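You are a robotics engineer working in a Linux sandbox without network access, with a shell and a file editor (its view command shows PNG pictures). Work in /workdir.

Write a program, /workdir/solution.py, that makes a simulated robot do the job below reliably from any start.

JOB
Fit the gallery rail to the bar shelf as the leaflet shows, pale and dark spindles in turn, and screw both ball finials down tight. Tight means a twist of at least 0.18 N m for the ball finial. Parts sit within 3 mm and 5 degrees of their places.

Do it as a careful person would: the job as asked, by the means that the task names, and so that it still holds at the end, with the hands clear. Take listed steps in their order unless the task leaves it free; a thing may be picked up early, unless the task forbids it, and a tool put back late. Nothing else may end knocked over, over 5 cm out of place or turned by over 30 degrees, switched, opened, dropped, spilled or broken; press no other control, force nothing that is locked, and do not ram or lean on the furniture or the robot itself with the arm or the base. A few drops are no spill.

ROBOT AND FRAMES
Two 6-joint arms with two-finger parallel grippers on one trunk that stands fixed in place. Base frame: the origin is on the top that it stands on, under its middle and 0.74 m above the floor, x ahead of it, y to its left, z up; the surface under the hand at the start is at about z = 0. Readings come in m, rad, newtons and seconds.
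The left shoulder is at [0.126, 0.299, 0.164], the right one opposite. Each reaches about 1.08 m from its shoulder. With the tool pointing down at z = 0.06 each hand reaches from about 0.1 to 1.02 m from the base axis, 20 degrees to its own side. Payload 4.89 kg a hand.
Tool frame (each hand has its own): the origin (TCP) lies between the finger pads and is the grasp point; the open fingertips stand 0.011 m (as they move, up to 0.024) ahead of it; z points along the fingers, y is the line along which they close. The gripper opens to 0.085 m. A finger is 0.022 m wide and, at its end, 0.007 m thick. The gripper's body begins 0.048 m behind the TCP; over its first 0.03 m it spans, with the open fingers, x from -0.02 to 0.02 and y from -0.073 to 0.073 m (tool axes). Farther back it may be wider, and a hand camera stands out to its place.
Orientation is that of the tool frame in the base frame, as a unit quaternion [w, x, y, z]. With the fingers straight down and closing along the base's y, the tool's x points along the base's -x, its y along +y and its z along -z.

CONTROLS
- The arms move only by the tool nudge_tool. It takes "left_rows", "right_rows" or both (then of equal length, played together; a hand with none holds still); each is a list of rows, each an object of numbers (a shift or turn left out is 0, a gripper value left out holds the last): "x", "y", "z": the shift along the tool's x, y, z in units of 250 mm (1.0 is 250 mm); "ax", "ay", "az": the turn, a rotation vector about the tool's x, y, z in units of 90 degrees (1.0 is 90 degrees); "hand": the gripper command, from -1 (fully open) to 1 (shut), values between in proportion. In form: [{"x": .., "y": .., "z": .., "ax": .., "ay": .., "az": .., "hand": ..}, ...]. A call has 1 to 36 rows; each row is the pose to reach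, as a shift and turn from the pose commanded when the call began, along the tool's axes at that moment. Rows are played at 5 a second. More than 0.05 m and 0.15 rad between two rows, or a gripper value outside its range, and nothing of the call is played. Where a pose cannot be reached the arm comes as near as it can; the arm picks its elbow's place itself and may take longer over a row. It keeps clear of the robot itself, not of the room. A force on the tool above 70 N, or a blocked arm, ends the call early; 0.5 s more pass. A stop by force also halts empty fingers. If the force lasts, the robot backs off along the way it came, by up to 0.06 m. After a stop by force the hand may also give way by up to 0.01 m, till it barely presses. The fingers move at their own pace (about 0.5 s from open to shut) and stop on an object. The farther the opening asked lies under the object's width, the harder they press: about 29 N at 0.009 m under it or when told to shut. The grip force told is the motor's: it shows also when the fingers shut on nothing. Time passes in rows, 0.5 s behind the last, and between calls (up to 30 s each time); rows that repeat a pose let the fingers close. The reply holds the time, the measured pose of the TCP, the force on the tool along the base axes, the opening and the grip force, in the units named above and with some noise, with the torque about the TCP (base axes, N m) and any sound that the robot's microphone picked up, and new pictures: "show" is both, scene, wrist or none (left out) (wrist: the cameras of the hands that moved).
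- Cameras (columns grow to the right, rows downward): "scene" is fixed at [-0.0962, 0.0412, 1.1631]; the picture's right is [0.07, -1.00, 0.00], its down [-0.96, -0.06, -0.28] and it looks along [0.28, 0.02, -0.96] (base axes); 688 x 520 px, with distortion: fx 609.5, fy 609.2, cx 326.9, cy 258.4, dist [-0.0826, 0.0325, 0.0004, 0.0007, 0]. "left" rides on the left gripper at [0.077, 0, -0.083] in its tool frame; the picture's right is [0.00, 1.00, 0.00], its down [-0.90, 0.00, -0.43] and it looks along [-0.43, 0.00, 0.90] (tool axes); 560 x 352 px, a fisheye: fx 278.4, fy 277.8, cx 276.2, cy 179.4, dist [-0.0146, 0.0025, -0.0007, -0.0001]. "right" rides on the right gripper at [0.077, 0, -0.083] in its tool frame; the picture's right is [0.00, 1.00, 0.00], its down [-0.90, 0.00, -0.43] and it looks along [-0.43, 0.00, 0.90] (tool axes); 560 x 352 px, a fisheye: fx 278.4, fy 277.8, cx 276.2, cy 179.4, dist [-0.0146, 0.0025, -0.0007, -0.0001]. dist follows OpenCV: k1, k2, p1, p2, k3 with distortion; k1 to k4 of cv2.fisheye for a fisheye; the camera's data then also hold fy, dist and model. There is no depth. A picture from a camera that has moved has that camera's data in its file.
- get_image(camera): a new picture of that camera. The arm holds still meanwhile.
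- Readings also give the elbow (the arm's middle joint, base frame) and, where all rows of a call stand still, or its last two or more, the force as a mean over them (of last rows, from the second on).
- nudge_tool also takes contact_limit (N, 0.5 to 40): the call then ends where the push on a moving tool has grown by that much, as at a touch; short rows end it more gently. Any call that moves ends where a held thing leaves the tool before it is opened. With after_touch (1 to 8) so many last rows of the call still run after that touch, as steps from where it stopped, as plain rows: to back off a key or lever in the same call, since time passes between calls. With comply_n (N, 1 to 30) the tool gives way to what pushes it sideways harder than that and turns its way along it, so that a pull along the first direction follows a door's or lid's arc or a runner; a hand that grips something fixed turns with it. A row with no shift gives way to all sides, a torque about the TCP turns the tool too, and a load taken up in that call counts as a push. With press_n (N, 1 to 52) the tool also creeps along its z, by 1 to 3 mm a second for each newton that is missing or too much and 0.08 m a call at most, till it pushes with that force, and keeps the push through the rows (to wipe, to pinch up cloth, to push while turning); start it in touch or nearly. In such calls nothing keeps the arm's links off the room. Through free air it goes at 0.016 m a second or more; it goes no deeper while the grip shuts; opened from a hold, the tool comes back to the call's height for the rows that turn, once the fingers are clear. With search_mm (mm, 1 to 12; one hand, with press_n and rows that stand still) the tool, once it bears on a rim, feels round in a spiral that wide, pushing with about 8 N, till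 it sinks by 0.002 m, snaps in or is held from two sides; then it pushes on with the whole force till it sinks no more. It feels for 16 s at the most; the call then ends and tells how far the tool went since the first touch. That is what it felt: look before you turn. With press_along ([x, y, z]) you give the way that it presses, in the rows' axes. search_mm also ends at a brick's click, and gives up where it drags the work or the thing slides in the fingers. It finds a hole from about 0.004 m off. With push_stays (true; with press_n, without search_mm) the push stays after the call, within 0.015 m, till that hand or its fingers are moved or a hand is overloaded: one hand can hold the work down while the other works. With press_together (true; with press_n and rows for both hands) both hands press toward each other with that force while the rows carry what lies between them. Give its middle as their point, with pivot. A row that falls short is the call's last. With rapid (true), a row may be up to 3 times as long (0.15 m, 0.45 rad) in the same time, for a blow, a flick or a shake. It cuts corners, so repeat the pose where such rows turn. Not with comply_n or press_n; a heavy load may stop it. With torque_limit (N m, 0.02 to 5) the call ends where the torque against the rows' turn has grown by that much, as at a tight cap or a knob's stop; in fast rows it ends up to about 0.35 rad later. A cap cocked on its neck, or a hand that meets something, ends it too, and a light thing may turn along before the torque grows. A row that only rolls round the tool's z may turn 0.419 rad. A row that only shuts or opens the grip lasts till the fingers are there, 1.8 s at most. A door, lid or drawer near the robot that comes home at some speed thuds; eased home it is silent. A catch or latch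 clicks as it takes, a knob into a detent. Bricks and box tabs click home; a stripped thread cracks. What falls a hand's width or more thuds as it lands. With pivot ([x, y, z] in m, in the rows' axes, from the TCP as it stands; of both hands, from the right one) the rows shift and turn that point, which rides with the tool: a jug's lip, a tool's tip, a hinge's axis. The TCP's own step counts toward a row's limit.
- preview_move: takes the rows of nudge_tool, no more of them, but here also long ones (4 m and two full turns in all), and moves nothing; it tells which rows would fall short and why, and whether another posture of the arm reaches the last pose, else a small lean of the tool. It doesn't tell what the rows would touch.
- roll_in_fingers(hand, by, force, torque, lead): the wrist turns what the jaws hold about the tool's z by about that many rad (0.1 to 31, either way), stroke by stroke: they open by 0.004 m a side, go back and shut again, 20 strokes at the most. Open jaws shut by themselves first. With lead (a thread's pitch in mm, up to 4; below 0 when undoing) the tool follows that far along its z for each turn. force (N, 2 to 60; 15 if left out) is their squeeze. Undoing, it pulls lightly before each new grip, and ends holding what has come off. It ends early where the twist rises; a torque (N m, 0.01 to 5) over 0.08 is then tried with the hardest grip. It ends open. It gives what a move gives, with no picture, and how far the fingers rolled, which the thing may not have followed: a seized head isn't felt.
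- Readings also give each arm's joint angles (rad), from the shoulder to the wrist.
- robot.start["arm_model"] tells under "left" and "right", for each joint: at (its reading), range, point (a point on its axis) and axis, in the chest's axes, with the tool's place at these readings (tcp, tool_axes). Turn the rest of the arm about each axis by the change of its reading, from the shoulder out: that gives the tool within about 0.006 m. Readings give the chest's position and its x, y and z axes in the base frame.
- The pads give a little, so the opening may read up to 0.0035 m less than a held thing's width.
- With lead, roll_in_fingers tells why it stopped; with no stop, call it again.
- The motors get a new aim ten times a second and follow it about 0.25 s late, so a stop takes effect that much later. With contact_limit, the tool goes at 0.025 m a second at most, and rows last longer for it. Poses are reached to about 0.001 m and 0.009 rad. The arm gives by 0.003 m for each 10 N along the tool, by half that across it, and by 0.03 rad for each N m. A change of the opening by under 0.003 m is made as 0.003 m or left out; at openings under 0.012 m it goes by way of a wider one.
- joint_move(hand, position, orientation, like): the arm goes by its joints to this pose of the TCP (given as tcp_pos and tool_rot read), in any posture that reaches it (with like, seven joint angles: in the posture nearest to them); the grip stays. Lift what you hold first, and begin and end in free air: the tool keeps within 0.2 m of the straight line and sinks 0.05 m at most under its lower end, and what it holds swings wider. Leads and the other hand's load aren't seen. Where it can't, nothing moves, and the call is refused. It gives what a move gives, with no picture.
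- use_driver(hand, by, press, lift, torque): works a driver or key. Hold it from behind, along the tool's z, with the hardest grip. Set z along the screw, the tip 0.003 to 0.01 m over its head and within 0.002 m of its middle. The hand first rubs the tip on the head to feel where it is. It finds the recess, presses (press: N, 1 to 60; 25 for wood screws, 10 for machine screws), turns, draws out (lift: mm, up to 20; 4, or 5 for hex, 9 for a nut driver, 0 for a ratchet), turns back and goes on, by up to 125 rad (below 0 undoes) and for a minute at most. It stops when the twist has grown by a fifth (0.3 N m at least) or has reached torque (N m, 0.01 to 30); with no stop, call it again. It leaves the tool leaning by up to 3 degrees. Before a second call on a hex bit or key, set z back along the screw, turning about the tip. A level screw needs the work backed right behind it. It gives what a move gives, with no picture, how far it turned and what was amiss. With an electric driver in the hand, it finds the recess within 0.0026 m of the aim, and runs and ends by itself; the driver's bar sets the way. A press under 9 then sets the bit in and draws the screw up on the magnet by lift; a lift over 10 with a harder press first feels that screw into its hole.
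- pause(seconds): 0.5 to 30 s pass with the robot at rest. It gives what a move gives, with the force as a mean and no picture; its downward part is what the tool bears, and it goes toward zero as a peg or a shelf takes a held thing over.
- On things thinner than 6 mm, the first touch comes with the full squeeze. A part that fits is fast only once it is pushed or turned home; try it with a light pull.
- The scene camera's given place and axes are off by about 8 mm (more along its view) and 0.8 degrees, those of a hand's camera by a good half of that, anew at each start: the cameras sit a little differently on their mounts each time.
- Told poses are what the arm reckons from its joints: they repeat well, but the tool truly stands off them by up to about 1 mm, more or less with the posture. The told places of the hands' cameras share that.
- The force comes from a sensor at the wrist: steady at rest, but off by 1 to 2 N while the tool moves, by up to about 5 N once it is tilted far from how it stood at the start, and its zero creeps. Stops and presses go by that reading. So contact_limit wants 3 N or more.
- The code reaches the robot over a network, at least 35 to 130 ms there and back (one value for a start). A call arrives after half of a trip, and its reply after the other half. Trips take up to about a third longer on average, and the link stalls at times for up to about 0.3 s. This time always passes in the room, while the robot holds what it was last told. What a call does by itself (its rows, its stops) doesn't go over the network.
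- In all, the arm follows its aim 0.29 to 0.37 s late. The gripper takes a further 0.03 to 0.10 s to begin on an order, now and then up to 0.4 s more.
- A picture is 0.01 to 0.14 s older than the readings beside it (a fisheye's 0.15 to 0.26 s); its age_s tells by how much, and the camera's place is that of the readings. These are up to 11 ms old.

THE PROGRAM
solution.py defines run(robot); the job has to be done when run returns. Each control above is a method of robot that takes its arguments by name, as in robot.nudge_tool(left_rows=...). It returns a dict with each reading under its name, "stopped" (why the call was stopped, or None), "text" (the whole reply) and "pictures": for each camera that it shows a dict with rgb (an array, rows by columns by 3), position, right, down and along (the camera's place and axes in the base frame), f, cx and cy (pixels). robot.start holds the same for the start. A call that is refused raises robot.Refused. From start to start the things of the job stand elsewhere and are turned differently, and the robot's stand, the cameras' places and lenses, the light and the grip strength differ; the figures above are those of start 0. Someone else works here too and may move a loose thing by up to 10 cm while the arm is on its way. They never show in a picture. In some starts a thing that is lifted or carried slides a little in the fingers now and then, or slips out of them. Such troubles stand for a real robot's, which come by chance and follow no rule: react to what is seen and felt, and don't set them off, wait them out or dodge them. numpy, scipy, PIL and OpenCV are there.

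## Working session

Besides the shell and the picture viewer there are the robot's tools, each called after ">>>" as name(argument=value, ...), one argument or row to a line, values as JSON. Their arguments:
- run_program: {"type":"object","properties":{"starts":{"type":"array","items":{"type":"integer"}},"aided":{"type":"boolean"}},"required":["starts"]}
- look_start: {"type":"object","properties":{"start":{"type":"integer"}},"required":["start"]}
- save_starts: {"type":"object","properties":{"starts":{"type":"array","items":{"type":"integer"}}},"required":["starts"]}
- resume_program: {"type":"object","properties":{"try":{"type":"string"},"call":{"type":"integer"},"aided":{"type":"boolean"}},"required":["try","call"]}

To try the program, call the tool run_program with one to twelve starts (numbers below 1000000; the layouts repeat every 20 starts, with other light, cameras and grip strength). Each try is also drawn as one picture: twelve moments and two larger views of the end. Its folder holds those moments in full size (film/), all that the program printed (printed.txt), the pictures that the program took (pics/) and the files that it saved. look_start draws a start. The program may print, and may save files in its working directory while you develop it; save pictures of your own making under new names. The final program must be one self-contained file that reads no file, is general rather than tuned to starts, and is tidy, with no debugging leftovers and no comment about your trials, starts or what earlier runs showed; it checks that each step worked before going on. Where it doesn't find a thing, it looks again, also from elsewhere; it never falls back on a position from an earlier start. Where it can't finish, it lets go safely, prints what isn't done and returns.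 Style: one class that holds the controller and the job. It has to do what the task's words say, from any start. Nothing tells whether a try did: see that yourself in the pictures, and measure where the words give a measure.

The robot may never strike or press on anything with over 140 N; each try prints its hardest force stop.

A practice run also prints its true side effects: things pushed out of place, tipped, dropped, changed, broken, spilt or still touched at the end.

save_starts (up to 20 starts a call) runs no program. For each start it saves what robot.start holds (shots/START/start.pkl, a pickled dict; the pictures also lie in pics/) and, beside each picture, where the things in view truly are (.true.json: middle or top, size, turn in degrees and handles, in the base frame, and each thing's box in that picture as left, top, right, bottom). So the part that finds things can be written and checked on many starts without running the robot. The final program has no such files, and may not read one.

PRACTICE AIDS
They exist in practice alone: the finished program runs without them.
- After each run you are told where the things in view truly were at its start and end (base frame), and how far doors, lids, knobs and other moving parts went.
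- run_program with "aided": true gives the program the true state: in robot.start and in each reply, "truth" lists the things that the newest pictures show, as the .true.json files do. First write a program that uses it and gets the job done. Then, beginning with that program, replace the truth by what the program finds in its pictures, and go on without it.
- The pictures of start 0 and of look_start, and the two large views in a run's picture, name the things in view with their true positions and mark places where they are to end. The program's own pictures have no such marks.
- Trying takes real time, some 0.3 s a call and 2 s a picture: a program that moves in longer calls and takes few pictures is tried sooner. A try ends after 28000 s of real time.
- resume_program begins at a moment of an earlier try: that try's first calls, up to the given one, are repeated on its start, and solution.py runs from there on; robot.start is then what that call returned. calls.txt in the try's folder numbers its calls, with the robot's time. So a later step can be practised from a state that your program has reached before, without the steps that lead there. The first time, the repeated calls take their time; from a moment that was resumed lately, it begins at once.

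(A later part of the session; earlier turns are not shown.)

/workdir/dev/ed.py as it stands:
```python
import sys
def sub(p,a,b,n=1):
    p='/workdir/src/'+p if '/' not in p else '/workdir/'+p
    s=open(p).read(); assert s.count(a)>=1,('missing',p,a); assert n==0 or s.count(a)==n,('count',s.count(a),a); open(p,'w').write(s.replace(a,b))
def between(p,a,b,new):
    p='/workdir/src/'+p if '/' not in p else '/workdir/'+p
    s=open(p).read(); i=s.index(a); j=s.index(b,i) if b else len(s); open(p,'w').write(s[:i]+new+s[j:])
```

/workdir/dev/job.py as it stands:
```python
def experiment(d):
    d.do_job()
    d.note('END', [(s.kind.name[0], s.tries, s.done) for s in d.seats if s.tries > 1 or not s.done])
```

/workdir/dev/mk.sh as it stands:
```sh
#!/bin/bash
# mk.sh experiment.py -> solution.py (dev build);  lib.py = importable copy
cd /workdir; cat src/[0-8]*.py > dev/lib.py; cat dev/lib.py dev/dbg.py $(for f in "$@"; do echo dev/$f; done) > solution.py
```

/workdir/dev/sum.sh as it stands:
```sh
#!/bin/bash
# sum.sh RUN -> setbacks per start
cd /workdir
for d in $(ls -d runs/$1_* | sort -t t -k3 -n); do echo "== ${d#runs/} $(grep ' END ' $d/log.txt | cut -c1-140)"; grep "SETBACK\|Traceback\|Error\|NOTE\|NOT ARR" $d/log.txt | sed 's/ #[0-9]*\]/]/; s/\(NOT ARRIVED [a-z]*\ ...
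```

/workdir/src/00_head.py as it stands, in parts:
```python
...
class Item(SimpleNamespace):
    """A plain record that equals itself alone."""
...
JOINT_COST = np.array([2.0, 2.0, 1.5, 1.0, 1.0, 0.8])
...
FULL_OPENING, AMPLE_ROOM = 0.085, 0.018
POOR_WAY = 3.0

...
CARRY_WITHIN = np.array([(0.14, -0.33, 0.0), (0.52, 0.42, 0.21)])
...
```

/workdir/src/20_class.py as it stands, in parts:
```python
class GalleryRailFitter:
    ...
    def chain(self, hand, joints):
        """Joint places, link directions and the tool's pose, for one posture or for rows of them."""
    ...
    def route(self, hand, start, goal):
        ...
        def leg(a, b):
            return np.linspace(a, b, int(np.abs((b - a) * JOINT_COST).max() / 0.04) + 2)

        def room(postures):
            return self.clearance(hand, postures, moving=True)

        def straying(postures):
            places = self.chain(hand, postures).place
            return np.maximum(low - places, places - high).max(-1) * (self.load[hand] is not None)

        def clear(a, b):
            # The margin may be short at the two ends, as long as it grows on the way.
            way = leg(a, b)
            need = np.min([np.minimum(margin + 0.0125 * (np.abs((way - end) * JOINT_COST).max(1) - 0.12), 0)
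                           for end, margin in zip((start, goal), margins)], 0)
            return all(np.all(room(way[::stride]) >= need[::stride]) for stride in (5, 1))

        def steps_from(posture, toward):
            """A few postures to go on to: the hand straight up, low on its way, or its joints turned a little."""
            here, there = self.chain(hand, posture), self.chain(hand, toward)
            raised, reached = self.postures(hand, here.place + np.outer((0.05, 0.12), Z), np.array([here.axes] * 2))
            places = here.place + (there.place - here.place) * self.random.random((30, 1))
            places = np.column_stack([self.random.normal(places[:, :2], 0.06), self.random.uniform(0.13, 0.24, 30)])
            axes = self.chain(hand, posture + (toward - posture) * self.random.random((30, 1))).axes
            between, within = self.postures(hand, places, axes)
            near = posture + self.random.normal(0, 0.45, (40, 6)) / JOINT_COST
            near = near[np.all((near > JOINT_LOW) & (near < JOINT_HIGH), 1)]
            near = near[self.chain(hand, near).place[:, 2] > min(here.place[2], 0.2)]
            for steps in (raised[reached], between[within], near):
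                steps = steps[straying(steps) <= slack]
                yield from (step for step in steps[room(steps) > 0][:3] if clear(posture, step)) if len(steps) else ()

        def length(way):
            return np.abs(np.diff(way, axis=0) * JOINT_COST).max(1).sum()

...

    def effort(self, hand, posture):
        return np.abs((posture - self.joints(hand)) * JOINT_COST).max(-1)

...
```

```bash
cd /workdir/dev && python - <<'EOF'
from ed import *
between('20_class.py', "        def length(way):\n", "    def effort(self, hand, posture):", '''        def joined(first, last):
            way = first + last[::-1]
            length = np.abs(np.diff(way, axis=0) * JOINT_COST).max(1).sum()
            return Item(way=way, link=(first[-1], last[-1]), length=length, slack=0)

        margins, ends = room([start, goal]), self.chain(hand, np.array([start, goal])).place
        low, high = np.vstack([ends - 0.03, CARRY_WITHIN[0]]).min(0), np.vstack([ends + 0.03, CARRY_WITHIN[1]]).max(0)
        ways, plans = ([[start]], [[goal]]), [joined([start], [goal])]
        for slack in np.maximum(np.arange(-6, 34) * 0.012, 0):
            for plan in sorted((plan for plan in plans if plan.slack <= slack), key=lambda plan: plan.length)[:12]:
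                plan.slack = straying(leg(*plan.link)).max() - 0.02 if clear(*plan.link) else np.inf
                if plan.slack <= slack:
                    return np.vstack([leg(a, b) for a, b in zip(plan.way, plan.way[1:])])
            for side, toward in zip(ways, (goal, start)):
                way = side[self.random.integers(len(side))]
                fresh = [way + [step] for step in steps_from(way[-1], toward)]
                pairs = product(fresh, ways[1]) if side is ways[0] else product(ways[0], fresh)
                plans += [joined(first, last) for first, last in pairs]
                side += fresh
        return None

''')
sub('20_class.py', """                yield from (step for step in steps[room(steps) > 0][:3] if clear(posture, step)) if len(steps) else ()
""", """                if len(steps):
                    yield from (step for step in steps[room(steps) > 0][:3] if clear(posture, step))
""")
sub('00_head.py', "POOR_WAY = 3.0", "POOR_WAY = 2.6")
EOF
./mk.sh job.py; cat t11.py | head -50; time python t11.py 2 17 2>&1 | tail -20
```

```text
from tp import *
import lib_old
for n in map(int,sys.argv[1:]):
    f=world(n); f.hand='right'; out=[]; T=[0,0]
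    for seat in f.seats:
        for it in range(4):
            parts=[p for p in f.loose if p.kind is seat.kind]
            if not parts: out.append('NONE'); break
            part=min(parts,key=lambda p:(p is not getattr(f,'last',None),p.middle[1]*(1 if seat.kind in(PALE,DARK) else -1)))
            m=f.next_move(SIDE,part,seat); f.loose.remove(part)
            if not m: out.append('FAIL'); break
            h=f.hand=m.hand; w=m.take; f.load[h]=w.hold; f.opening[h]=w.hold.kind.width
            q,_=f.postures(h,w.place+Z*max(0.07 - part.middle[2] + lowest(part.kind, part.axes), 0.035),w.axes); f.state[h+'_joint angles']=np.insert(q,2,0)
            g=f.way_to(h,w.hold,[m.goal],m.seat); s=seat.kind.name.split()[-1][0]
            for k,R in enumerate((lib_old.GalleryRailFitter.route,GalleryRailFitter.route)):
                t=time.time(); way=R(f,h,q,g.above); T[k]=max(T[k],time.time()-t)
                s+=(' ' if k==0 else '>')+('None' if way is None else '%d/%d'%(f.chain(h,way).place[:,2].max()*100,len(way)))
            if seat.kind not in (PALE,DARK) or 'None' in s or (way is not None and f.chain(h,way).place[:,2].max()>.23): out.append(s)
            f.load[h]=None; f.opening[h]=.085; f.state[h+'_joint angles']=np.insert(g.above,2,0)
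            if m.seat: break
            g=m.goal
            if g.kind is RAIL_ON_EDGE: g=resting(RAIL,g.middle,1)[0]
            f.loose.append(g); f.last=g
        seat.filled=True
    print(n,' | '.join(out),np.round(T,1),flush=True)
2 p 19/29>19/29 | p 15/47>15/46 | p 18/42>15/40 | p 19/27>19/27 | r 18/51>18/51 | f 10/47>10/47 | f 17/37>17/37 | f 20/54>20/54 [0.  0.1]
17 p 19/24>19/24 | p 23/71>19/57 | p 19/28>19/28 | r 18/51>18/51 | f 15/54>14/53 | f 17/43>14/36 | f 17/35>17/35 | f 26/77>18/80 | f 17/30>17/30 [0.1 0.1]
real	0m16.025s
user	0m18.804s
sys	0m0.100s
```

>>> run_program(
  starts=[2,14,17,11,21,23,24,25,26,27,30,53],
  aided=true,
)

```text
start 2: the program ran to its end; ended at 1607 s after 520 calls; force stops 0; side effects: none; picture: runs/025_start2/film.png
truly, at the start (base frame, m): bar shelf middle [0.182, 0.046, 0.06], turned -93.0 degrees; pale spindle middle [0.209, 0.453, 0.053], turned -93.0 degrees; dark spindle middle [0.269, 0.449, 0.053], turned -93.0 degrees; pale spindle middle [0.206, 0.403, 0.053], turned -93.0 degrees; dark spindle middle [0.266, 0.399, 0.053], turned -93.0 degrees; pale spindle middle [0.203, 0.353, 0.053], turned -93.0 degrees; dark spindle middle [0.263, 0.349, 0.053], turned -93.0 degrees; pale spindle middle [0.2, 0.303, 0.053], turned -93.0 degrees; end post middle [0.317, -0.32, 0.011], turned -98.0 degrees; end post middle [0.147, -0.319, 0.03], turned -116.0 degrees; hand rail middle [0.354, 0.383, 0.021], turned -90.0 degrees; ball finial middle [0.147, -0.173, 0.013], turned 118.0 degrees; ball finial middle [0.243, -0.174, 0.017], turned 107.0 degrees; gallery rail leaflet middle [0.508, -0.335, 0.133], turned -94.0 degrees; rail rest middle [0.354, 0.383, 0.007], turned -90.0 degrees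; net curtain middle [0.541, 0.629, 0.67], its own corners [[0.422, 0.64, 0.17], [0.641, 0.635, 0.163], [0.663, 0.631, 1.163], [0.44, 0.628, 1.17]], 1% lying open
truly, at the end (base frame, m): bar shelf middle [0.181, 0.048, 0.06], turned -93.0 degrees; pale spindle middle [0.128, 0.092, 0.066], turned -14.0 degrees; dark spindle middle [0.129, 0.134, 0.066], turned -139.0 degrees; pale spindle middle [0.124, 0.008, 0.066], turned -49.0 degrees; dark spindle middle [0.126, 0.05, 0.066], turned 41.0 degrees; pale spindle middle [0.12, -0.076, 0.066], turned -4.0 degrees; dark spindle middle [0.122, -0.034, 0.066], turned -94.0 degrees; pale spindle middle [0.131, 0.176, 0.066], turned 116.0 degrees; end post middle [0.134, 0.218, 0.064], turned -120.0 degrees; end post middle [0.118, -0.118, 0.064], turned -88.0 degrees; hand rail middle [0.125, 0.05, 0.101], turned -93.0 degrees; ball finial middle [0.134, 0.218, 0.125], turned -168.0 degrees; ball finial middle [0.118, -0.118, 0.125], turned 84.0 degrees

start 14: the program ran to its end; ended at 1406 s after 535 calls; force stops 0; side effects: none; picture: runs/025_start14/film.png
truly, at the start (base frame, m): bar shelf middle [0.197, 0.098, 0.06], turned -96.0 degrees; pale spindle middle [0.193, 0.499, 0.053], turned -88.0 degrees; dark spindle middle [0.253, 0.501, 0.053], turned -88.0 degrees; pale spindle middle [0.195, 0.449, 0.053], turned -88.0 degrees; dark spindle middle [0.255, 0.451, 0.053], turned -88.0 degrees; pale spindle middle [0.197, 0.399, 0.053], turned -88.0 degrees; dark spindle middle [0.257, 0.401, 0.053], turned -88.0 degrees; pale spindle middle [0.199, 0.349, 0.053], turned -88.0 degrees; end post middle [0.148, -0.158, 0.03], turned -64.0 degrees; end post middle [0.118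, -0.247, 0.011], turned 84.0 degrees; hand rail middle [0.366, 0.362, 0.021], turned -98.0 degrees; ball finial middle [0.19, -0.175, 0.026], turned -90.0 degrees; ball finial middle [0.312, -0.171, 0.013], turned 94.0 degrees; spindle block middle [0.226, 0.425, 0.011], turned -88.0 degrees; rail rest middle [0.366, 0.362, 0.007], turned -98.0 degrees; gallery rail leaflet middle [0.509, -0.296, 0.133], turned -88.0 degrees
truly, at the end (base frame, m): bar shelf middle [0.202, 0.097, 0.06], turned -97.0 degrees; pale spindle middle [0.153, 0.145, 0.066], turned 92.0 degrees; dark spindle middle [0.225, 0.316, 0.008], turned -81.0 degrees; pale spindle middle [0.163, 0.228, 0.066], turned 71.0 degrees; dark spindle middle [0.148, 0.104, 0.066], turned -149.0 degrees; pale spindle middle [0.142, 0.062, 0.066], turned 11.0 degrees; dark spindle middle [0.137, 0.02, 0.066], turned 3.0 degrees; pale spindle middle [0.132, -0.022, 0.066], turned -14.0 degrees; end post middle [0.148, -0.158, 0.03], turned -64.0 degrees; end post middle [0.118, -0.247, 0.011], turned 84.0 degrees; hand rail middle [0.366, 0.362, 0.021], turned -98.0 degrees; ball finial middle [0.19, -0.175, 0.026], turned -90.0 degrees; ball finial middle [0.312, -0.171, 0.013], turned 94.0 degrees
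Stopped: the dark spindle did not stay in its seat. Not done: dark spindle, end post, end post, hand rail, ball finial, ball finial.

start 17: the program ran to its end; ended at 2259 s after 742 calls; force stops 0; side effects: none; picture: runs/025_start17/film.png
truly, at the start (base frame, m): bar shelf middle [0.225, 0.047, 0.06], turned -89.0 degrees; pale spindle middle [0.24, 0.44, 0.053], turned -90.0 degrees; dark spindle middle [0.3, 0.44, 0.053], turned -90.0 degrees; pale spindle middle [0.24, 0.39, 0.053], turned -90.0 degrees; dark spindle middle [0.3, 0.39, 0.053], turned -90.0 degrees; pale spindle middle [0.24, 0.34, 0.053], turned -90.0 degrees; dark spindle middle [0.3, 0.34, 0.053], turned -90.0 degrees; pale spindle middle [0.24, 0.29, 0.053], turned -90.0 degrees; end post middle [0.327, -0.193, 0.039], turned 103.0 degrees; end post middle [0.367, -0.275, 0.011], turned -90.0 degrees; hand rail middle [0.435, 0.338, 0.02], turned -109.0 degrees; ball finial middle [0.24, -0.164, 0.016], turned 90.0 degrees; ball finial middle [0.274, -0.367, 0.013], turned -119.0 degrees; gallery rail leaflet middle [0.548, -0.309, 0.133], turned -88.0 degrees; rail rest middle [0.416, 0.319, 0.007], turned -95.0 degrees; spindle block middle [0.27, 0.365, 0.011], turned -90.0 degrees
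truly, at the end (base frame, m): bar shelf middle [0.223, 0.048, 0.06], turned -89.0 degrees; pale spindle middle [0.167, 0.09, 0.066], turned 0.0 degrees; dark spindle middle [0.167, 0.132, 0.066], turned -75.0 degrees; pale spindle middle [0.168, 0.005, 0.066], turned 0.0 degrees; dark spindle middle [0.168, 0.048, 0.066], turned -135.0 degrees; pale spindle middle [0.167, 0.174, 0.066], turned -131.0 degrees; dark spindle middle [0.169, -0.036, 0.066], turned 150.0 degrees; pale spindle middle [0.169, -0.078, 0.066], turned -164.0 degrees; end post middle [0.169, -0.12, 0.064], turned 112.0 degrees; end post middle [0.166, 0.215, 0.064], turned 176.0 degrees; hand rail middle [0.168, 0.047, 0.101], turned -90.0 degrees; ball finial middle [0.166, 0.216, 0.125], turned 178.0 degrees; ball finial middle [0.169, -0.12, 0.125], turned -165.0 degrees

start 11: the program ran to its end; ended at 1534 s after 457 calls; force stops 0; side effects: none; picture: runs/025_start11/film.png
truly, at the start (base frame, m): bar shelf middle [0.199, 0.089, 0.06], turned -94.0 degrees; pale spindle middle [0.192, 0.497, 0.053], turned -87.0 degrees; dark spindle middle [0.252, 0.5, 0.053], turned -87.0 degrees; pale spindle middle [0.195, 0.447, 0.053], turned -87.0 degrees; dark spindle middle [0.255, 0.45, 0.053], turned -87.0 degrees; pale spindle middle [0.198, 0.397, 0.053], turned -87.0 degrees; dark spindle middle [0.258, 0.4, 0.053], turned -87.0 degrees; pale spindle middle [0.201, 0.347, 0.053], turned -87.0 degrees; end post middle [0.252, -0.213, 0.039], turned 73.0 degrees; end post middle [0.206, -0.279, 0.039], turned -112.0 degrees; hand rail middle [0.351, 0.382, 0.021], turned -93.0 degrees; ball finial middle [0.15, -0.148, 0.015], turned 118.0 degrees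; ball finial middle [0.14, -0.233, 0.017], turned 161.0 degrees; rail rest middle [0.351, 0.382, 0.007], turned -93.0 degrees; gallery rail leaflet middle [0.503, -0.287, 0.133], turned -89.0 degrees; spindle block middle [0.227, 0.424, 0.011], turned -87.0 degrees
truly, at the end (base frame, m): bar shelf middle [0.197, 0.09, 0.06], turned -94.0 degrees; pale spindle middle [0.151, 0.219, 0.066], turned -106.0 degrees; dark spindle middle [0.148, 0.178, 0.066], turned 61.0 degrees; pale spindle middle [0.145, 0.136, 0.066], turned -15.0 degrees; dark spindle middle [0.142, 0.094, 0.066], turned 32.0 degrees; pale spindle middle [0.139, 0.052, 0.066], turned -12.0 degrees; dark spindle middle [0.135, 0.01, 0.066], turned 78.0 degrees; pale spindle middle [0.133, -0.032, 0.066], turned 33.0 degrees; end post middle [0.129, -0.074, 0.064], turned 155.0 degrees; end post middle [0.155, 0.261, 0.064], turned 128.0 degrees; hand rail middle [0.142, 0.094, 0.101], turned -94.0 degrees; ball finial middle [0.154, 0.261, 0.125], turned -109.0 degrees; ball finial middle [0.129, -0.074, 0.125], turned -147.0 degrees

start 21: the program ran to its end; ended at 1379 s after 417 calls; force stops 0; side effects: none; picture: runs/025_start21/film.png
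truly, at the start (base frame, m): bar shelf middle [0.221, 0.035, 0.06], turned -91.0 degrees; pale spindle middle [0.24, 0.44, 0.053], turned -90.0 degrees; dark spindle middle [0.3, 0.44, 0.053], turned -90.0 degrees; pale spindle middle [0.24, 0.39, 0.053], turned -90.0 degrees; dark spindle middle [0.3, 0.39, 0.053], turned -90.0 degrees; pale spindle middle [0.24, 0.34, 0.053], turned -90.0 degrees; dark spindle middle [0.3, 0.34, 0.053], turned -90.0 degrees; pale spindle middle [0.24, 0.29, 0.053], turned -90.0 degrees; end post middle [0.326, -0.253, 0.039], turned 171.0 degrees; end post middle [0.223, -0.191, 0.039], turned -77.0 degrees; hand rail middle [0.426, 0.419, 0.015], turned 81.0 degrees; ball finial middle [0.276, -0.198, 0.022], turned -133.0 degrees; ball finial middle [0.266, -0.366, 0.013], turned -108.0 degrees; gallery rail leaflet middle [0.566, -0.35, 0.133], turned -89.0 degrees; rail rest middle [0.394, 0.368, 0.007], turned -88.0 degrees; spindle block middle [0.27, 0.365, 0.011], turned -90.0 degrees
truly, at the end (base frame, m): bar shelf middle [0.219, 0.034, 0.06], turned -91.0 degrees; pale spindle middle [0.167, 0.162, 0.066], turned -90.0 degrees; dark spindle middle [0.166, 0.12, 0.066], turned -75.0 degrees; pale spindle middle [0.166, 0.078, 0.066], turned -15.0 degrees; dark spindle middle [0.165, 0.036, 0.066], turned -75.0 degrees; pale spindle middle [0.163, -0.006, 0.066], turned -30.0 degrees; dark spindle middle [0.162, -0.048, 0.066], turned 136.0 degrees; pale spindle middle [0.161, -0.09, 0.066], turned 30.0 degrees; end post middle [0.168, 0.204, 0.064], turned -127.0 degrees; end post middle [0.16, -0.131, 0.064], turned -43.0 degrees; hand rail middle [0.164, 0.035, 0.101], turned -91.0 degrees; ball finial middle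 [0.169, 0.204, 0.125], turned -21.0 degrees; ball finial middle [0.16, -0.132, 0.125], turned -63.0 degrees

start 23: the program ran to its end; ended at 1449 s after 452 calls; force stops 0; side effects: none; picture: runs/025_start23/film.png
truly, at the start (base frame, m): bar shelf middle [0.211, 0.082, 0.06], turned -94.0 degrees; pale spindle middle [0.19, 0.49, 0.053], turned -90.0 degrees; dark spindle middle [0.25, 0.49, 0.053], turned -90.0 degrees; pale spindle middle [0.19, 0.44, 0.053], turned -90.0 degrees; dark spindle middle [0.25, 0.44, 0.053], turned -90.0 degrees; pale spindle middle [0.19, 0.39, 0.053], turned -90.0 degrees; dark spindle middle [0.25, 0.39, 0.053], turned -90.0 degrees; pale spindle middle [0.19, 0.34, 0.053], turned -90.0 degrees; end post middle [0.23, -0.258, 0.039], turned 47.0 degrees; end post middle [0.228, -0.126, 0.036], turned 63.0 degrees; hand rail middle [0.371, 0.391, 0.021], turned -96.0 degrees; ball finial middle [0.17, -0.266, 0.022], turned -159.0 degrees; ball finial middle [0.279, -0.319, 0.013], turned -88.0 degrees; spindle block middle [0.22, 0.415, 0.011], turned -90.0 degrees; rail rest middle [0.371, 0.391, 0.007], turned -96.0 degrees; gallery rail leaflet middle [0.509, -0.282, 0.133], turned -91.0 degrees
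truly, at the end (base frame, m): bar shelf middle [0.21, 0.081, 0.06], turned -95.0 degrees; pale spindle middle [0.166, 0.212, 0.066], turned -106.0 degrees; dark spindle middle [0.162, 0.17, 0.066], turned 59.0 degrees; pale spindle middle [0.158, 0.127, 0.066], turned -30.0 degrees; dark spindle middle [0.155, 0.086, 0.066], turned -150.0 degrees; pale spindle middle [0.151, 0.044, 0.066], turned -15.0 degrees; dark spindle middle [0.148, 0.002, 0.066], turned 90.0 degrees; pale spindle middle [0.144, -0.04, 0.066], turned 60.0 degrees; end post middle [0.141, -0.082, 0.064], turned -30.0 degrees; end post middle [0.169, 0.253, 0.064], turned 167.0 degrees; hand rail middle [0.155, 0.086, 0.101], turned -95.0 degrees; ball finial middle [0.141, -0.082, 0.125], turned -76.0 degrees; ball finial middle [0.169, 0.253, 0.125], turned 141.0 degrees

start 24: the program ran to its end; ended at 1595 s after 473 calls; force stops 0; side effects: none; picture: runs/025_start24/film.png
truly, at the start (base frame, m): bar shelf middle [0.168, 0.087, 0.06], turned -97.0 degrees; pale spindle middle [0.195, 0.342, 0.053], turned -88.0 degrees; end post middle [0.29, -0.29, 0.03], turned -153.0 degrees; end post middle [0.256, -0.19, 0.039], turned 26.0 degrees; hand rail middle [0.325, 0.378, 0.012], turned -88.0 degrees; ball finial middle [0.176, -0.211, 0.022], turned -95.0 degrees; ball finial middle [0.129, -0.237, 0.013], turned 161.0 degrees; gallery rail leaflet middle [0.505, -0.295, 0.133], turned -90.0 degrees; yellow duster middle [0.306, -0.41, 0.023], its own corners [[0.299, -0.472, 0.001], [0.39, -0.487, 0.001], [0.306, -0.361, 0.044], [0.216, -0.341, 0.001]], 22% lying open
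truly, at the end (base frame, m): bar shelf middle [0.166, 0.085, 0.06], turned -97.0 degrees; pale spindle middle [0.128, 0.217, 0.066], turned -103.0 degrees; dark spindle middle [0.122, 0.175, 0.066], turned 56.0 degrees; pale spindle middle [0.117, 0.134, 0.066], turned -28.0 degrees; dark spindle middle [0.112, 0.092, 0.066], turned 2.0 degrees; pale spindle middle [0.107, 0.05, 0.066], turned -28.0 degrees; dark spindle middle [0.101, 0.009, 0.066], turned 2.0 degrees; pale spindle middle [0.096, -0.033, 0.066], turned -13.0 degrees; end post middle [0.133, 0.258, 0.064], turned -109.0 degrees; end post middle [0.091, -0.075, 0.064], turned -142.0 degrees; hand rail middle [0.112, 0.092, 0.101], turned -97.0 degrees; ball finial middle [0.091, -0.075, 0.125], turned -88.0 degrees; ball finial middle [0.133, 0.259, 0.125], turned -108.0 degrees

start 25: the program ran to its end; ended at 1138 s after 462 calls; force stops 0; side effects: none; picture: runs/025_start25/film.png
truly, at the start (base frame, m): bar shelf middle [0.188, 0.096, 0.06], turned -92.0 degrees; pale spindle middle [0.208, 0.503, 0.053], turned -95.0 degrees; dark spindle middle [0.268, 0.498, 0.053], turned -95.0 degrees; pale spindle middle [0.204, 0.453, 0.053], turned -95.0 degrees; dark spindle middle [0.263, 0.448, 0.053], turned -95.0 degrees; pale spindle middle [0.199, 0.403, 0.053], turned -95.0 degrees; dark spindle middle [0.259, 0.398, 0.053], turned -95.0 degrees; pale spindle middle [0.195, 0.353, 0.053], turned -95.0 degrees; end post middle [0.307, -0.118, 0.011], turned -24.0 degrees; end post middle [0.245, -0.322, 0.013], turned -169.0 degrees; hand rail middle [0.371, 0.475, 0.021], turned 79.0 degrees; ball finial middle [0.166, -0.168, 0.022], turned -67.0 degrees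; ball finial middle [0.152, -0.288, 0.015], turned -114.0 degrees; gallery rail leaflet middle [0.508, -0.274, 0.133], turned -93.0 degrees; rail rest middle [0.348, 0.388, 0.007], turned -91.0 degrees; spindle block middle [0.231, 0.425, 0.011], turned -95.0 degrees
truly, at the end (base frame, m): bar shelf middle [0.188, 0.1, 0.06], turned -93.0 degrees; pale spindle middle [0.139, 0.229, 0.066], turned -77.0 degrees; pale spindle middle [0.135, 0.144, 0.066], turned -20.0 degrees; dark spindle middle [0.133, 0.102, 0.066], turned 39.0 degrees; pale spindle middle [0.132, 0.06, 0.066], turned -35.0 degrees; dark spindle middle [0.13, 0.018, 0.066], turned 9.0 degrees; pale spindle middle [0.128, -0.024, 0.066], turned -21.0 degrees; end post middle [0.307, -0.118, 0.011], turned -24.0 degrees; end post middle [0.245, -0.322, 0.013], turned -169.0 degrees; hand rail middle [0.371, 0.475, 0.021], turned 79.0 degrees; ball finial middle [0.166, -0.168, 0.022], turned -67.0 degrees; ball finial middle [0.152, -0.288, 0.015], turned -114.0 degrees
Stopped: the dark spindle was not where it had been. Not done: dark spindle, end post, end post, hand rail, ball finial, ball finial.

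start 26: the program ran to its end; ended at 1657 s after 499 calls; force stops 0; side effects: none; picture: runs/025_start26/film.png
truly, at the start (base frame, m): bar shelf middle [0.206, -0.01, 0.06], turned -84.0 degrees; pale spindle middle [0.2, 0.393, 0.053], turned -87.0 degrees; dark spindle middle [0.26, 0.396, 0.053], turned -87.0 degrees; pale spindle middle [0.203, 0.343, 0.053], turned -87.0 degrees; dark spindle middle [0.262, 0.346, 0.053], turned -87.0 degrees; pale spindle middle [0.205, 0.293, 0.053], turned -87.0 degrees; dark spindle middle [0.265, 0.296, 0.053], turned -87.0 degrees; pale spindle middle [0.208, 0.243, 0.053], turned -87.0 degrees; end post middle [0.25, -0.298, 0.039], turned -78.0 degrees; end post middle [0.227, -0.425, 0.012], turned 175.0 degrees; hand rail middle [0.371, 0.364, 0.021], turned 90.0 degrees; ball finial middle [0.164, -0.26, 0.022], turned 28.0 degrees; ball finial middle [0.217, -0.242, 0.022], turned 125.0 degrees; gallery rail leaflet middle [0.511, -0.275, 0.133], turned -87.0 degrees; rail rest middle [0.363, 0.298, 0.007], turned -86.0 degrees; spindle block middle [0.234, 0.32, 0.011], turned -87.0 degrees
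truly, at the end (base frame, m): bar shelf middle [0.204, -0.01, 0.06], turned -85.0 degrees; pale spindle middle [0.138, 0.11, 0.066], turned -71.0 degrees; dark spindle middle [0.141, 0.068, 0.066], turned 108.0 degrees; pale spindle middle [0.146, 0.026, 0.066], turned -42.0 degrees; dark spindle middle [0.149, -0.015, 0.066], turned -57.0 degrees; pale spindle middle [0.154, -0.057, 0.066], turned 125.0 degrees; dark spindle middle [0.158, -0.099, 0.066], turned 33.0 degrees; pale spindle middle [0.162, -0.141, 0.066], turned 87.0 degrees; end post middle [0.166, -0.182, 0.064], turned -20.0 degrees; end post middle [0.134, 0.152, 0.064], turned 25.0 degrees; hand rail middle [0.15, -0.016, 0.101], turned 96.0 degrees; ball finial middle [0.134, 0.152, 0.125], turned 149.0 degrees; ball finial middle [0.166, -0.183, 0.125], turned 156.0 degrees

start 27: the program ran to its end; ended at 1698 s after 513 calls; force stops 0; side effects: none; picture: runs/025_start27/film.png
truly, at the start (base frame, m): bar shelf middle [0.165, 0.094, 0.06], turned 95.0 degrees; pale spindle middle [0.209, 0.503, 0.053], turned -93.0 degrees; dark spindle middle [0.269, 0.5, 0.053], turned -93.0 degrees; pale spindle middle [0.206, 0.453, 0.053], turned -93.0 degrees; dark spindle middle [0.266, 0.45, 0.053], turned -93.0 degrees; pale spindle middle [0.204, 0.403, 0.053], turned -93.0 degrees; dark spindle middle [0.264, 0.4, 0.053], turned -93.0 degrees; pale spindle middle [0.201, 0.353, 0.053], turned -93.0 degrees; end post middle [0.318, -0.155, 0.011], turned -92.0 degrees; end post middle [0.256, -0.219, 0.039], turned 54.0 degrees; hand rail middle [0.394, 0.392, 0.012], turned -88.0 degrees; ball finial middle [0.175, -0.191, 0.022], turned -47.0 degrees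; ball finial middle [0.145, -0.284, 0.013], turned 85.0 degrees; gallery rail leaflet middle [0.508, -0.276, 0.133], turned -93.0 degrees; net curtain middle [0.541, 0.679, 0.67], its own corners [[0.422, 0.69, 0.17], [0.641, 0.685, 0.163], [0.663, 0.681, 1.163], [0.44, 0.678, 1.17]], 1% lying open; rail rest middle [0.344, 0.322, 0.007], turned -92.0 degrees
truly, at the end (base frame, m): bar shelf middle [0.165, 0.094, 0.06], turned 95.0 degrees; pale spindle middle [0.209, 0.224, 0.066], turned -79.0 degrees; dark spindle middle [0.213, 0.182, 0.066], turned 57.0 degrees; pale spindle middle [0.216, 0.141, 0.066], turned -17.0 degrees; dark spindle middle [0.22, 0.098, 0.066], turned -123.0 degrees; pale spindle middle [0.224, 0.057, 0.066], turned -18.0 degrees; dark spindle middle [0.227, 0.015, 0.066], turned 117.0 degrees; pale spindle middle [0.231, -0.027, 0.066], turned 102.0 degrees; end post middle [0.205, 0.266, 0.064], turned -69.0 degrees; end post middle [0.235, -0.068, 0.064], turned 179.0 degrees; hand rail middle [0.22, 0.098, 0.101], turned 95.0 degrees; ball finial middle [0.235, -0.069, 0.125], turned 87.0 degrees; ball finial middle [0.206, 0.266, 0.125], turned -133.0 degrees

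start 30: the program ran to its end; ended at 1507 s after 452 calls; force stops 0; side effects: none; picture: runs/025_start30/film.png
truly, at the start (base frame, m): bar shelf middle [0.18, 0.083, 0.06], turned -94.0 degrees; pale spindle middle [0.208, 0.492, 0.053], turned -91.0 degrees; dark spindle middle [0.268, 0.491, 0.053], turned -91.0 degrees; pale spindle middle [0.207, 0.442, 0.053], turned -91.0 degrees; dark spindle middle [0.267, 0.441, 0.053], turned -91.0 degrees; pale spindle middle [0.206, 0.392, 0.053], turned -91.0 degrees; dark spindle middle [0.266, 0.391, 0.053], turned -91.0 degrees; pale spindle middle [0.205, 0.342, 0.053], turned -91.0 degrees; end post middle [0.248, -0.196, 0.039], turned 0.0 degrees; end post middle [0.269, -0.277, 0.039], turned 56.0 degrees; hand rail middle [0.36, 0.338, 0.021], turned -100.0 degrees; ball finial middle [0.168, -0.267, 0.022], turned -71.0 degrees; ball finial middle [0.3, -0.198, 0.013], turned -14.0 degrees; gallery rail leaflet middle [0.522, -0.286, 0.133], turned -91.0 degrees; rail rest middle [0.36, 0.338, 0.007], turned -100.0 degrees; yellow duster middle [0.306, -0.41, 0.023], its own corners [[0.299, -0.472, 0.001], [0.39, -0.487, 0.001], [0.306, -0.361, 0.044], [0.216, -0.341, 0.001]], 22% lying open
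truly, at the end (base frame, m): bar shelf middle [0.177, 0.084, 0.06], turned -95.0 degrees; end post middle [0.137, 0.256, 0.064], turned 57.0 degrees; hand rail middle [0.122, 0.088, 0.101], turned -95.0 degrees; ball finial middle [0.109, -0.079, 0.125], turned -26.0 degrees; ball finial middle [0.137, 0.256, 0.125], turned 36.0 degrees

start 53: the program ran to its end; ended at 1392 s after 445 calls; force stops 0; side effects: none; picture: runs/025_start53/film.png
truly, at the start (base frame, m): bar shelf middle [0.227, 0.041, 0.06], turned -92.0 degrees; pale spindle middle [0.24, 0.44, 0.053], turned -90.0 degrees; dark spindle middle [0.3, 0.44, 0.053], turned -90.0 degrees; pale spindle middle [0.24, 0.39, 0.053], turned -90.0 degrees; dark spindle middle [0.3, 0.39, 0.053], turned -90.0 degrees; pale spindle middle [0.24, 0.34, 0.053], turned -90.0 degrees; dark spindle middle [0.3, 0.34, 0.053], turned -90.0 degrees; pale spindle middle [0.24, 0.29, 0.053], turned -90.0 degrees; end post middle [0.307, -0.191, 0.039], turned 45.0 degrees; end post middle [0.313, -0.234, 0.039], turned 96.0 degrees; hand rail middle [0.427, 0.374, 0.021], turned -106.0 degrees; ball finial middle [0.253, -0.233, 0.022], turned 104.0 degrees; ball finial middle [0.279, -0.346, 0.013], turned -100.0 degrees; gallery rail leaflet middle [0.564, -0.256, 0.133], turned -92.0 degrees; rail rest middle [0.427, 0.374, 0.007], turned -106.0 degrees; spindle block middle [0.27, 0.365, 0.011], turned -90.0 degrees
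truly, at the end (base frame, m): bar shelf middle [0.225, 0.041, 0.06], turned -92.0 degrees; pale spindle middle [0.174, 0.169, 0.066], turned -90.0 degrees; dark spindle middle [0.173, 0.127, 0.066], turned -66.0 degrees; pale spindle middle [0.172, 0.085, 0.066], turned -14.0 degrees; dark spindle middle [0.17, 0.043, 0.066], turned -120.0 degrees; pale spindle middle [0.169, 0.001, 0.066], turned -105.0 degrees; dark spindle middle [0.167, -0.041, 0.066], turned 135.0 degrees; pale spindle middle [0.166, -0.083, 0.066], turned -119.0 degrees; end post middle [0.165, -0.125, 0.064], turned 43.0 degrees; end post middle [0.175, 0.211, 0.064], turned -157.0 degrees; hand rail middle [0.17, 0.043, 0.101], turned -92.0 degrees; ball finial middle [0.165, -0.125, 0.125], turned -92.0 degrees; ball finial middle [0.175, 0.211, 0.125], turned -4.0 degrees
```

```bash
cd /workdir && dev/sum.sh 025 150
```

```text
== 025_start2 [520 1607 #143] END [('p', 2, True), ('e', 3, True), ('b', 2, np.True_), ('b', 7, np.True_)]
  43 NOTE right hand out of reach, approached as far as the arm can: row 10 (row 10: the arm would meet the other arm; s 
  43 NOT ARRIVED right 
  55 SETBACK the right arm was stopped on its way: stopped in row 10 (right hand): the held thing left the tool; the commanded pose is now the measured  
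  426 SETBACK the fingers stopped 7 mm short of the ball finial 
== 025_start11 [457 1534 #127] END [('b', 2, np.True_), ('b', 4, np.True_)]
== 025_start14 [535 1406 #147] END [('p', 6, True), ('d', 15, np.False_), ('e', 0, False), ('e', 0, False), ('h', 0, False), ('b', 0, False), ('b', 0, Fals
  182 SETBACK the spindle has slid to the tips of the fingers 
  250 SETBACK the pale spindle was not where it had been 
  367 NOTE heard: thud 
  367 SETBACK the right arm was stopped on its way: stopped in row 19 (right hand): the held thing left the tool; the commanded pose is now the measured 
  406 NOTE left hand out of reach, approached as far as the arm can: row 31 (row 31: the arm would meet the robot's body; 
  406 NOT ARRIVED left 
  436 SETBACK the dark spindle was not where it had been 
  449 SETBACK the fingers stopped 9 mm short of the dark spindle 
  457 SETBACK the left arm was stopped on its way: stopped in row 25 (left hand): the arm was blocked; the commanded pose is now the measured one 
  459 SETBACK the left arm was stopped on its way: stopped in row 9 (left hand): the arm was blocked; the commanded pose is now the measured one 
  471 SETBACK the fingers stopped 15 mm short of the dark spindle 
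  485 SETBACK the fingers stopped 18 mm short of the dark spindle 
  486 NOTE right hand out of reach, approached as far as the arm can: row 8 (row 8: joint 3 at its end (1 is at the shoul 
  496 SETBACK the fingers stopped 16 mm short of the dark spindle 
  509 SETBACK the fingers stopped 8 mm short of the dark spindle 
  521 SETBACK the fingers stopped 13 mm short of the dark spindle 
== 025_start17 [742 2259 #200] END [('p', 2, True), ('p', 8, True), ('e', 3, True), ('b', 3, np.True_), ('b', 6, np.True_)]
  77 SETBACK the right arm was stopped on its way: stopped in row 8 (right hand): the held thing left the tool; the commanded pose is now the measured o 
  179 SETBACK the part slipped from the fingers x3
  203 NOT ARRIVED left 
  341 NOTE right hand out of reach, approached as far as the arm can: row 11 (row 11: the arm would meet the other arm; s 
  342 SETBACK the fingers stopped 14 mm short of the pale spindle 
== 025_start21 [417 1379 #116] END [('b', 3, np.True_), ('b', 3, np.True_)]
== 025_start23 [452 1449 #124] END [('e', 2, True), ('b', 3, np.True_), ('b', 3, np.True_)]
== 025_start24 [473 1594 #125] END [('h', 2, True), ('b', 3, np.True_), ('b', 4, np.True_)]
== 025_start25 [462 1138 #155] END [('d', 15, np.False_), ('e', 0, False), ('e', 0, False), ('h', 0, False), ('b', 0, False), ('b', 0, False)]
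  216 SETBACK the right arm was stopped on its way: stopped in row 29 (right hand): the held thing left the tool; the commanded pose is now the measured 
  314 SETBACK the dark spindle was not where it had been x6
  385 NOTE right hand out of reach, approached as far as the arm can: row 4 (row 4: the arm would meet the robot's body;  
  386 SETBACK the fingers stopped 48 mm short of the dark spindle 
== 025_start26 [499 1657 #139] END [('e', 5, True), ('b', 3, np.True_), ('b', 4, np.True_)]
  283 SETBACK the end post was not where it had been 
== 025_start27 [513 1698 #129] END [('e', 3, True), ('h', 2, True), ('b', 3, np.True_), ('b', 4, np.True_)]
  454 SETBACK the fingers stopped 4 mm short of the ball finial 
== 025_start30 [452 1507 #130] END [('e', 2, True), ('b', 3, np.True_), ('b', 4, np.True_)]
  260 NOT ARRIVED left 
  260 SETBACK the left arm could not be parked 
  383 SETBACK the left arm was stopped on its way: stopped in row 25 (left hand): the held thing left the tool; the commanded pose is now the measured o 
== 025_start53 [445 1392 #125] END [('b', 3, np.True_), ('b', 5, np.True_)]
  375 SETBACK the fingers stopped 6 mm short of the ball finial 
  386 SETBACK the fingers stopped 4 mm short of the ball finial 
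  392 NOTE right hand out of reach, approached as far as the arm can: row 15 (row 15: the arm would meet the robot's body 
  392 NOT ARRIVED right 
```

```bash
cd /workdir && grep -v "  hop\|  seat \|lined up\|  sank" runs/025_start14/log.txt | awk -F'[][ ]' '$2>=345' | cut -c1-210 | head -120
```

```text
[354 855 #92] shelf 0.95 [ 0.4 -0.1  0. ] 0.21
[354 855 #92] STEP dark spindle -0.084 1
[360 872 #95]   found dark spindle [254.6 501.   52. ] t0 m0.67 err[ 1.6 -0.  -1. ] tilt 0
[360 872 #95] move right lean -25 open 32 cost 0.4/0.9 to seat [151.6 186.5  65.6] t0
[363 885 #96]   still 0.64
[365 889 #96]   gripped 0.0144 [ 0.5  0.  -1.1] [ 1.5 -0.8  0. ]
[367 896 #96] STOPPED nudge_tool stopped in row 19 (right hand): the held thing left the tool; the commanded pose is now the measured one
[367 896 #96] NOTE heard: thud
[367 896 #96] SETBACK the right arm was stopped on its way: stopped in row 19 (right hand): the held thing left the tool; the commanded pose is now the measured one
[367 896 #96] STEP dark spindle -0.084 2
[372 904 #97] shelf 0.94 [ 0.3 -0.7  0. ] -0.12
[378 918 #100]   closer 0.0
[384 927 #103]   found dark spindle [199.2 307.7  35.2] t77 m0.73 err[ 2.2  0.7 -0.8] tilt 77
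[390 942 #106]   found dark spindle [198.6 307.5  35.8] t76 m0.75 err[ 1.6  0.5 -0.2] tilt 77
[392 957 #106] sweep right [ 12.9 -48.3   0. ] 0.5 [-34.2   0.  -94. ]
[396 967 #106] STEP dark spindle -0.084 3
[404 988 #109]   found dark spindle [209.1 291.5  36. ] t93 m0.50 err[-1.9 -9.5 -2. ] tilt 73
[406 1003 #109] NOTE left hand out of reach, approached as far as the arm can: row 31 (row 31: the arm would meet the robot's body;
[406 1003 #109] NOT ARRIVED left [-11.6 -32.1 147.9  96.2  93.9  93.2] [-10.5 -31.9 146.5  95.   93.8  92. ] ["left hand out of reach, approached as far as the arm can: row 31 (row 31: the arm would meet the ro
[409 1022 #109] sweep right [90.  0.  0.] 1.3 [ -0.  -34.2 -94. ]
[413 1030 #109] STEP dark spindle -0.084 4
[419 1047 #112]   found dark spindle [229.7 305.9  36.1] t77 m0.75 err[ 1.7 -0.1  0.1] tilt 77
[420 1053 #112] sweep right [ 12.9 -48.3   0. ] 0.4 [  -0.    0. -100.]
[424 1062 #112] STEP dark spindle -0.084 5
[436 1087 #118]   found hand rail [367.1 361.3  21.2] t0 m0.82 err[ 1.1 -0.7  0.2] tilt 0
[436 1087 #118]   found dark spindle [270.2 314.    8. ] t96 m0.56 err[ 0.2 -0.  -1. ] tilt 92
[436 1087 #118] SETBACK the dark spindle was not where it had been
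[436 1087 #118] STEP dark spindle -0.084 6
[444 1111 #121]   found dark spindle [271.5 313.2   9.8] t94 m0.62 err[ 1.5 -0.8  0.8] tilt 92
[444 1111 #121] move right lean -45 open 32 cost 2.2/3.0 to seat [152.2 185.8  65.6] t0
[447 1121 #122]   still 0.59
[449 1126 #122] SETBACK the fingers stopped 9 mm short of the dark spindle
[449 1126 #122] STEP dark spindle -0.084 7
[457 1157 #124] STOPPED nudge_tool stopped in row 25 (left hand): the arm was blocked; the commanded pose is now the measured one
[457 1157 #124] SETBACK the left arm was stopped on its way: stopped in row 25 (left hand): the arm was blocked; the commanded pose is now the measured one
[457 1157 #124] STEP dark spindle -0.084 8
[459 1162 #124] STOPPED nudge_tool stopped in row 9 (left hand): the arm was blocked; the commanded pose is now the measured one
[459 1162 #124] SETBACK the left arm was stopped on its way: stopped in row 9 (left hand): the arm was blocked; the commanded pose is now the measured one
[459 1162 #124] STEP dark spindle -0.084 9
[467 1188 #127]   found dark spindle [270.1 313.6   9.8] t93 m0.57 err[ 0.1 -0.4  0.8] tilt 92
[467 1188 #127] move left lean 55 open 32 cost 1.8/3.3 to seat [152.2 185.8  65.6] t0
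[469 1192 #128]   still 0.49
[471 1197 #128] SETBACK the fingers stopped 15 mm short of the dark spindle
[471 1197 #128] STEP dark spindle -0.084 10
[480 1232 #131]   found dark spindle [271.3 313.3  10.2] t95 m0.62 err[ 1.3 -0.7  1.2] tilt 92
[480 1232 #131] move right lean 70 open 24 cost 1.5/4.7 to bench [400.   60.    8.7] t90
[483 1246 #132]   still 0.54
[485 1250 #132] SETBACK the fingers stopped 18 mm short of the dark spindle
[485 1250 #132] STEP dark spindle -0.084 11
[486 1253 #132] NOTE right hand out of reach, approached as far as the arm can: row 8 (row 8: joint 3 at its end (1 is at the shoul
[492 1270 #135]   found dark spindle [271.6 313.3   9.8] t93 m0.63 err[ 1.6 -0.7  0.8] tilt 92
[492 1270 #135] move right lean -90 open 24 cost 1.4/4.4 to bench [400.   60.    8.7] t90
[494 1276 #136]   still 0.61
[496 1282 #136] SETBACK the fingers stopped 16 mm short of the dark spindle
[496 1282 #136] STEP dark spindle -0.084 12
[504 1307 #139]   found dark spindle [271.6 313.1   9.5] t94 m0.63 err[ 1.6 -0.9  0.5] tilt 92
[504 1307 #139] move right lean -110 open 24 cost 1.6/4.7 to bench [400.   60.    8.7] t90
[507 1318 #140]   still 0.59
[509 1323 #140] SETBACK the fingers stopped 8 mm short of the dark spindle
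[509 1323 #140] STEP dark spindle -0.084 13
[517 1350 #143]   found dark spindle [271.5 313.1   9.6] t93 m0.62 err[ 1.5 -0.9  0.6] tilt 92
[517 1350 #143] move right lean 70 open 24 cost 1.6/4.8 to bench [400.   60.    8.7] t90
[519 1353 #144]   still 0.49
[521 1358 #144] SETBACK the fingers stopped 13 mm short of the dark spindle
[521 1358 #144] STEP dark spindle -0.084 14
[528 1379 #147]   found dark spindle [271.4 313.1   9.8] t94 m0.61 err[ 1.4 -0.9  0.8] tilt 92
[529 1384 #147] sweep right [-50.   0.   0.] 0.4 [   0.    0. -100.]
[535 1406 #147] END [('p', 6, True), ('d', 15, np.False_), ('e', 0, False), ('e', 0, False), ('h', 0, False), ('b', 0, False), ('b', 0, False)]
[535 1406 #147] real 1453.7536
```

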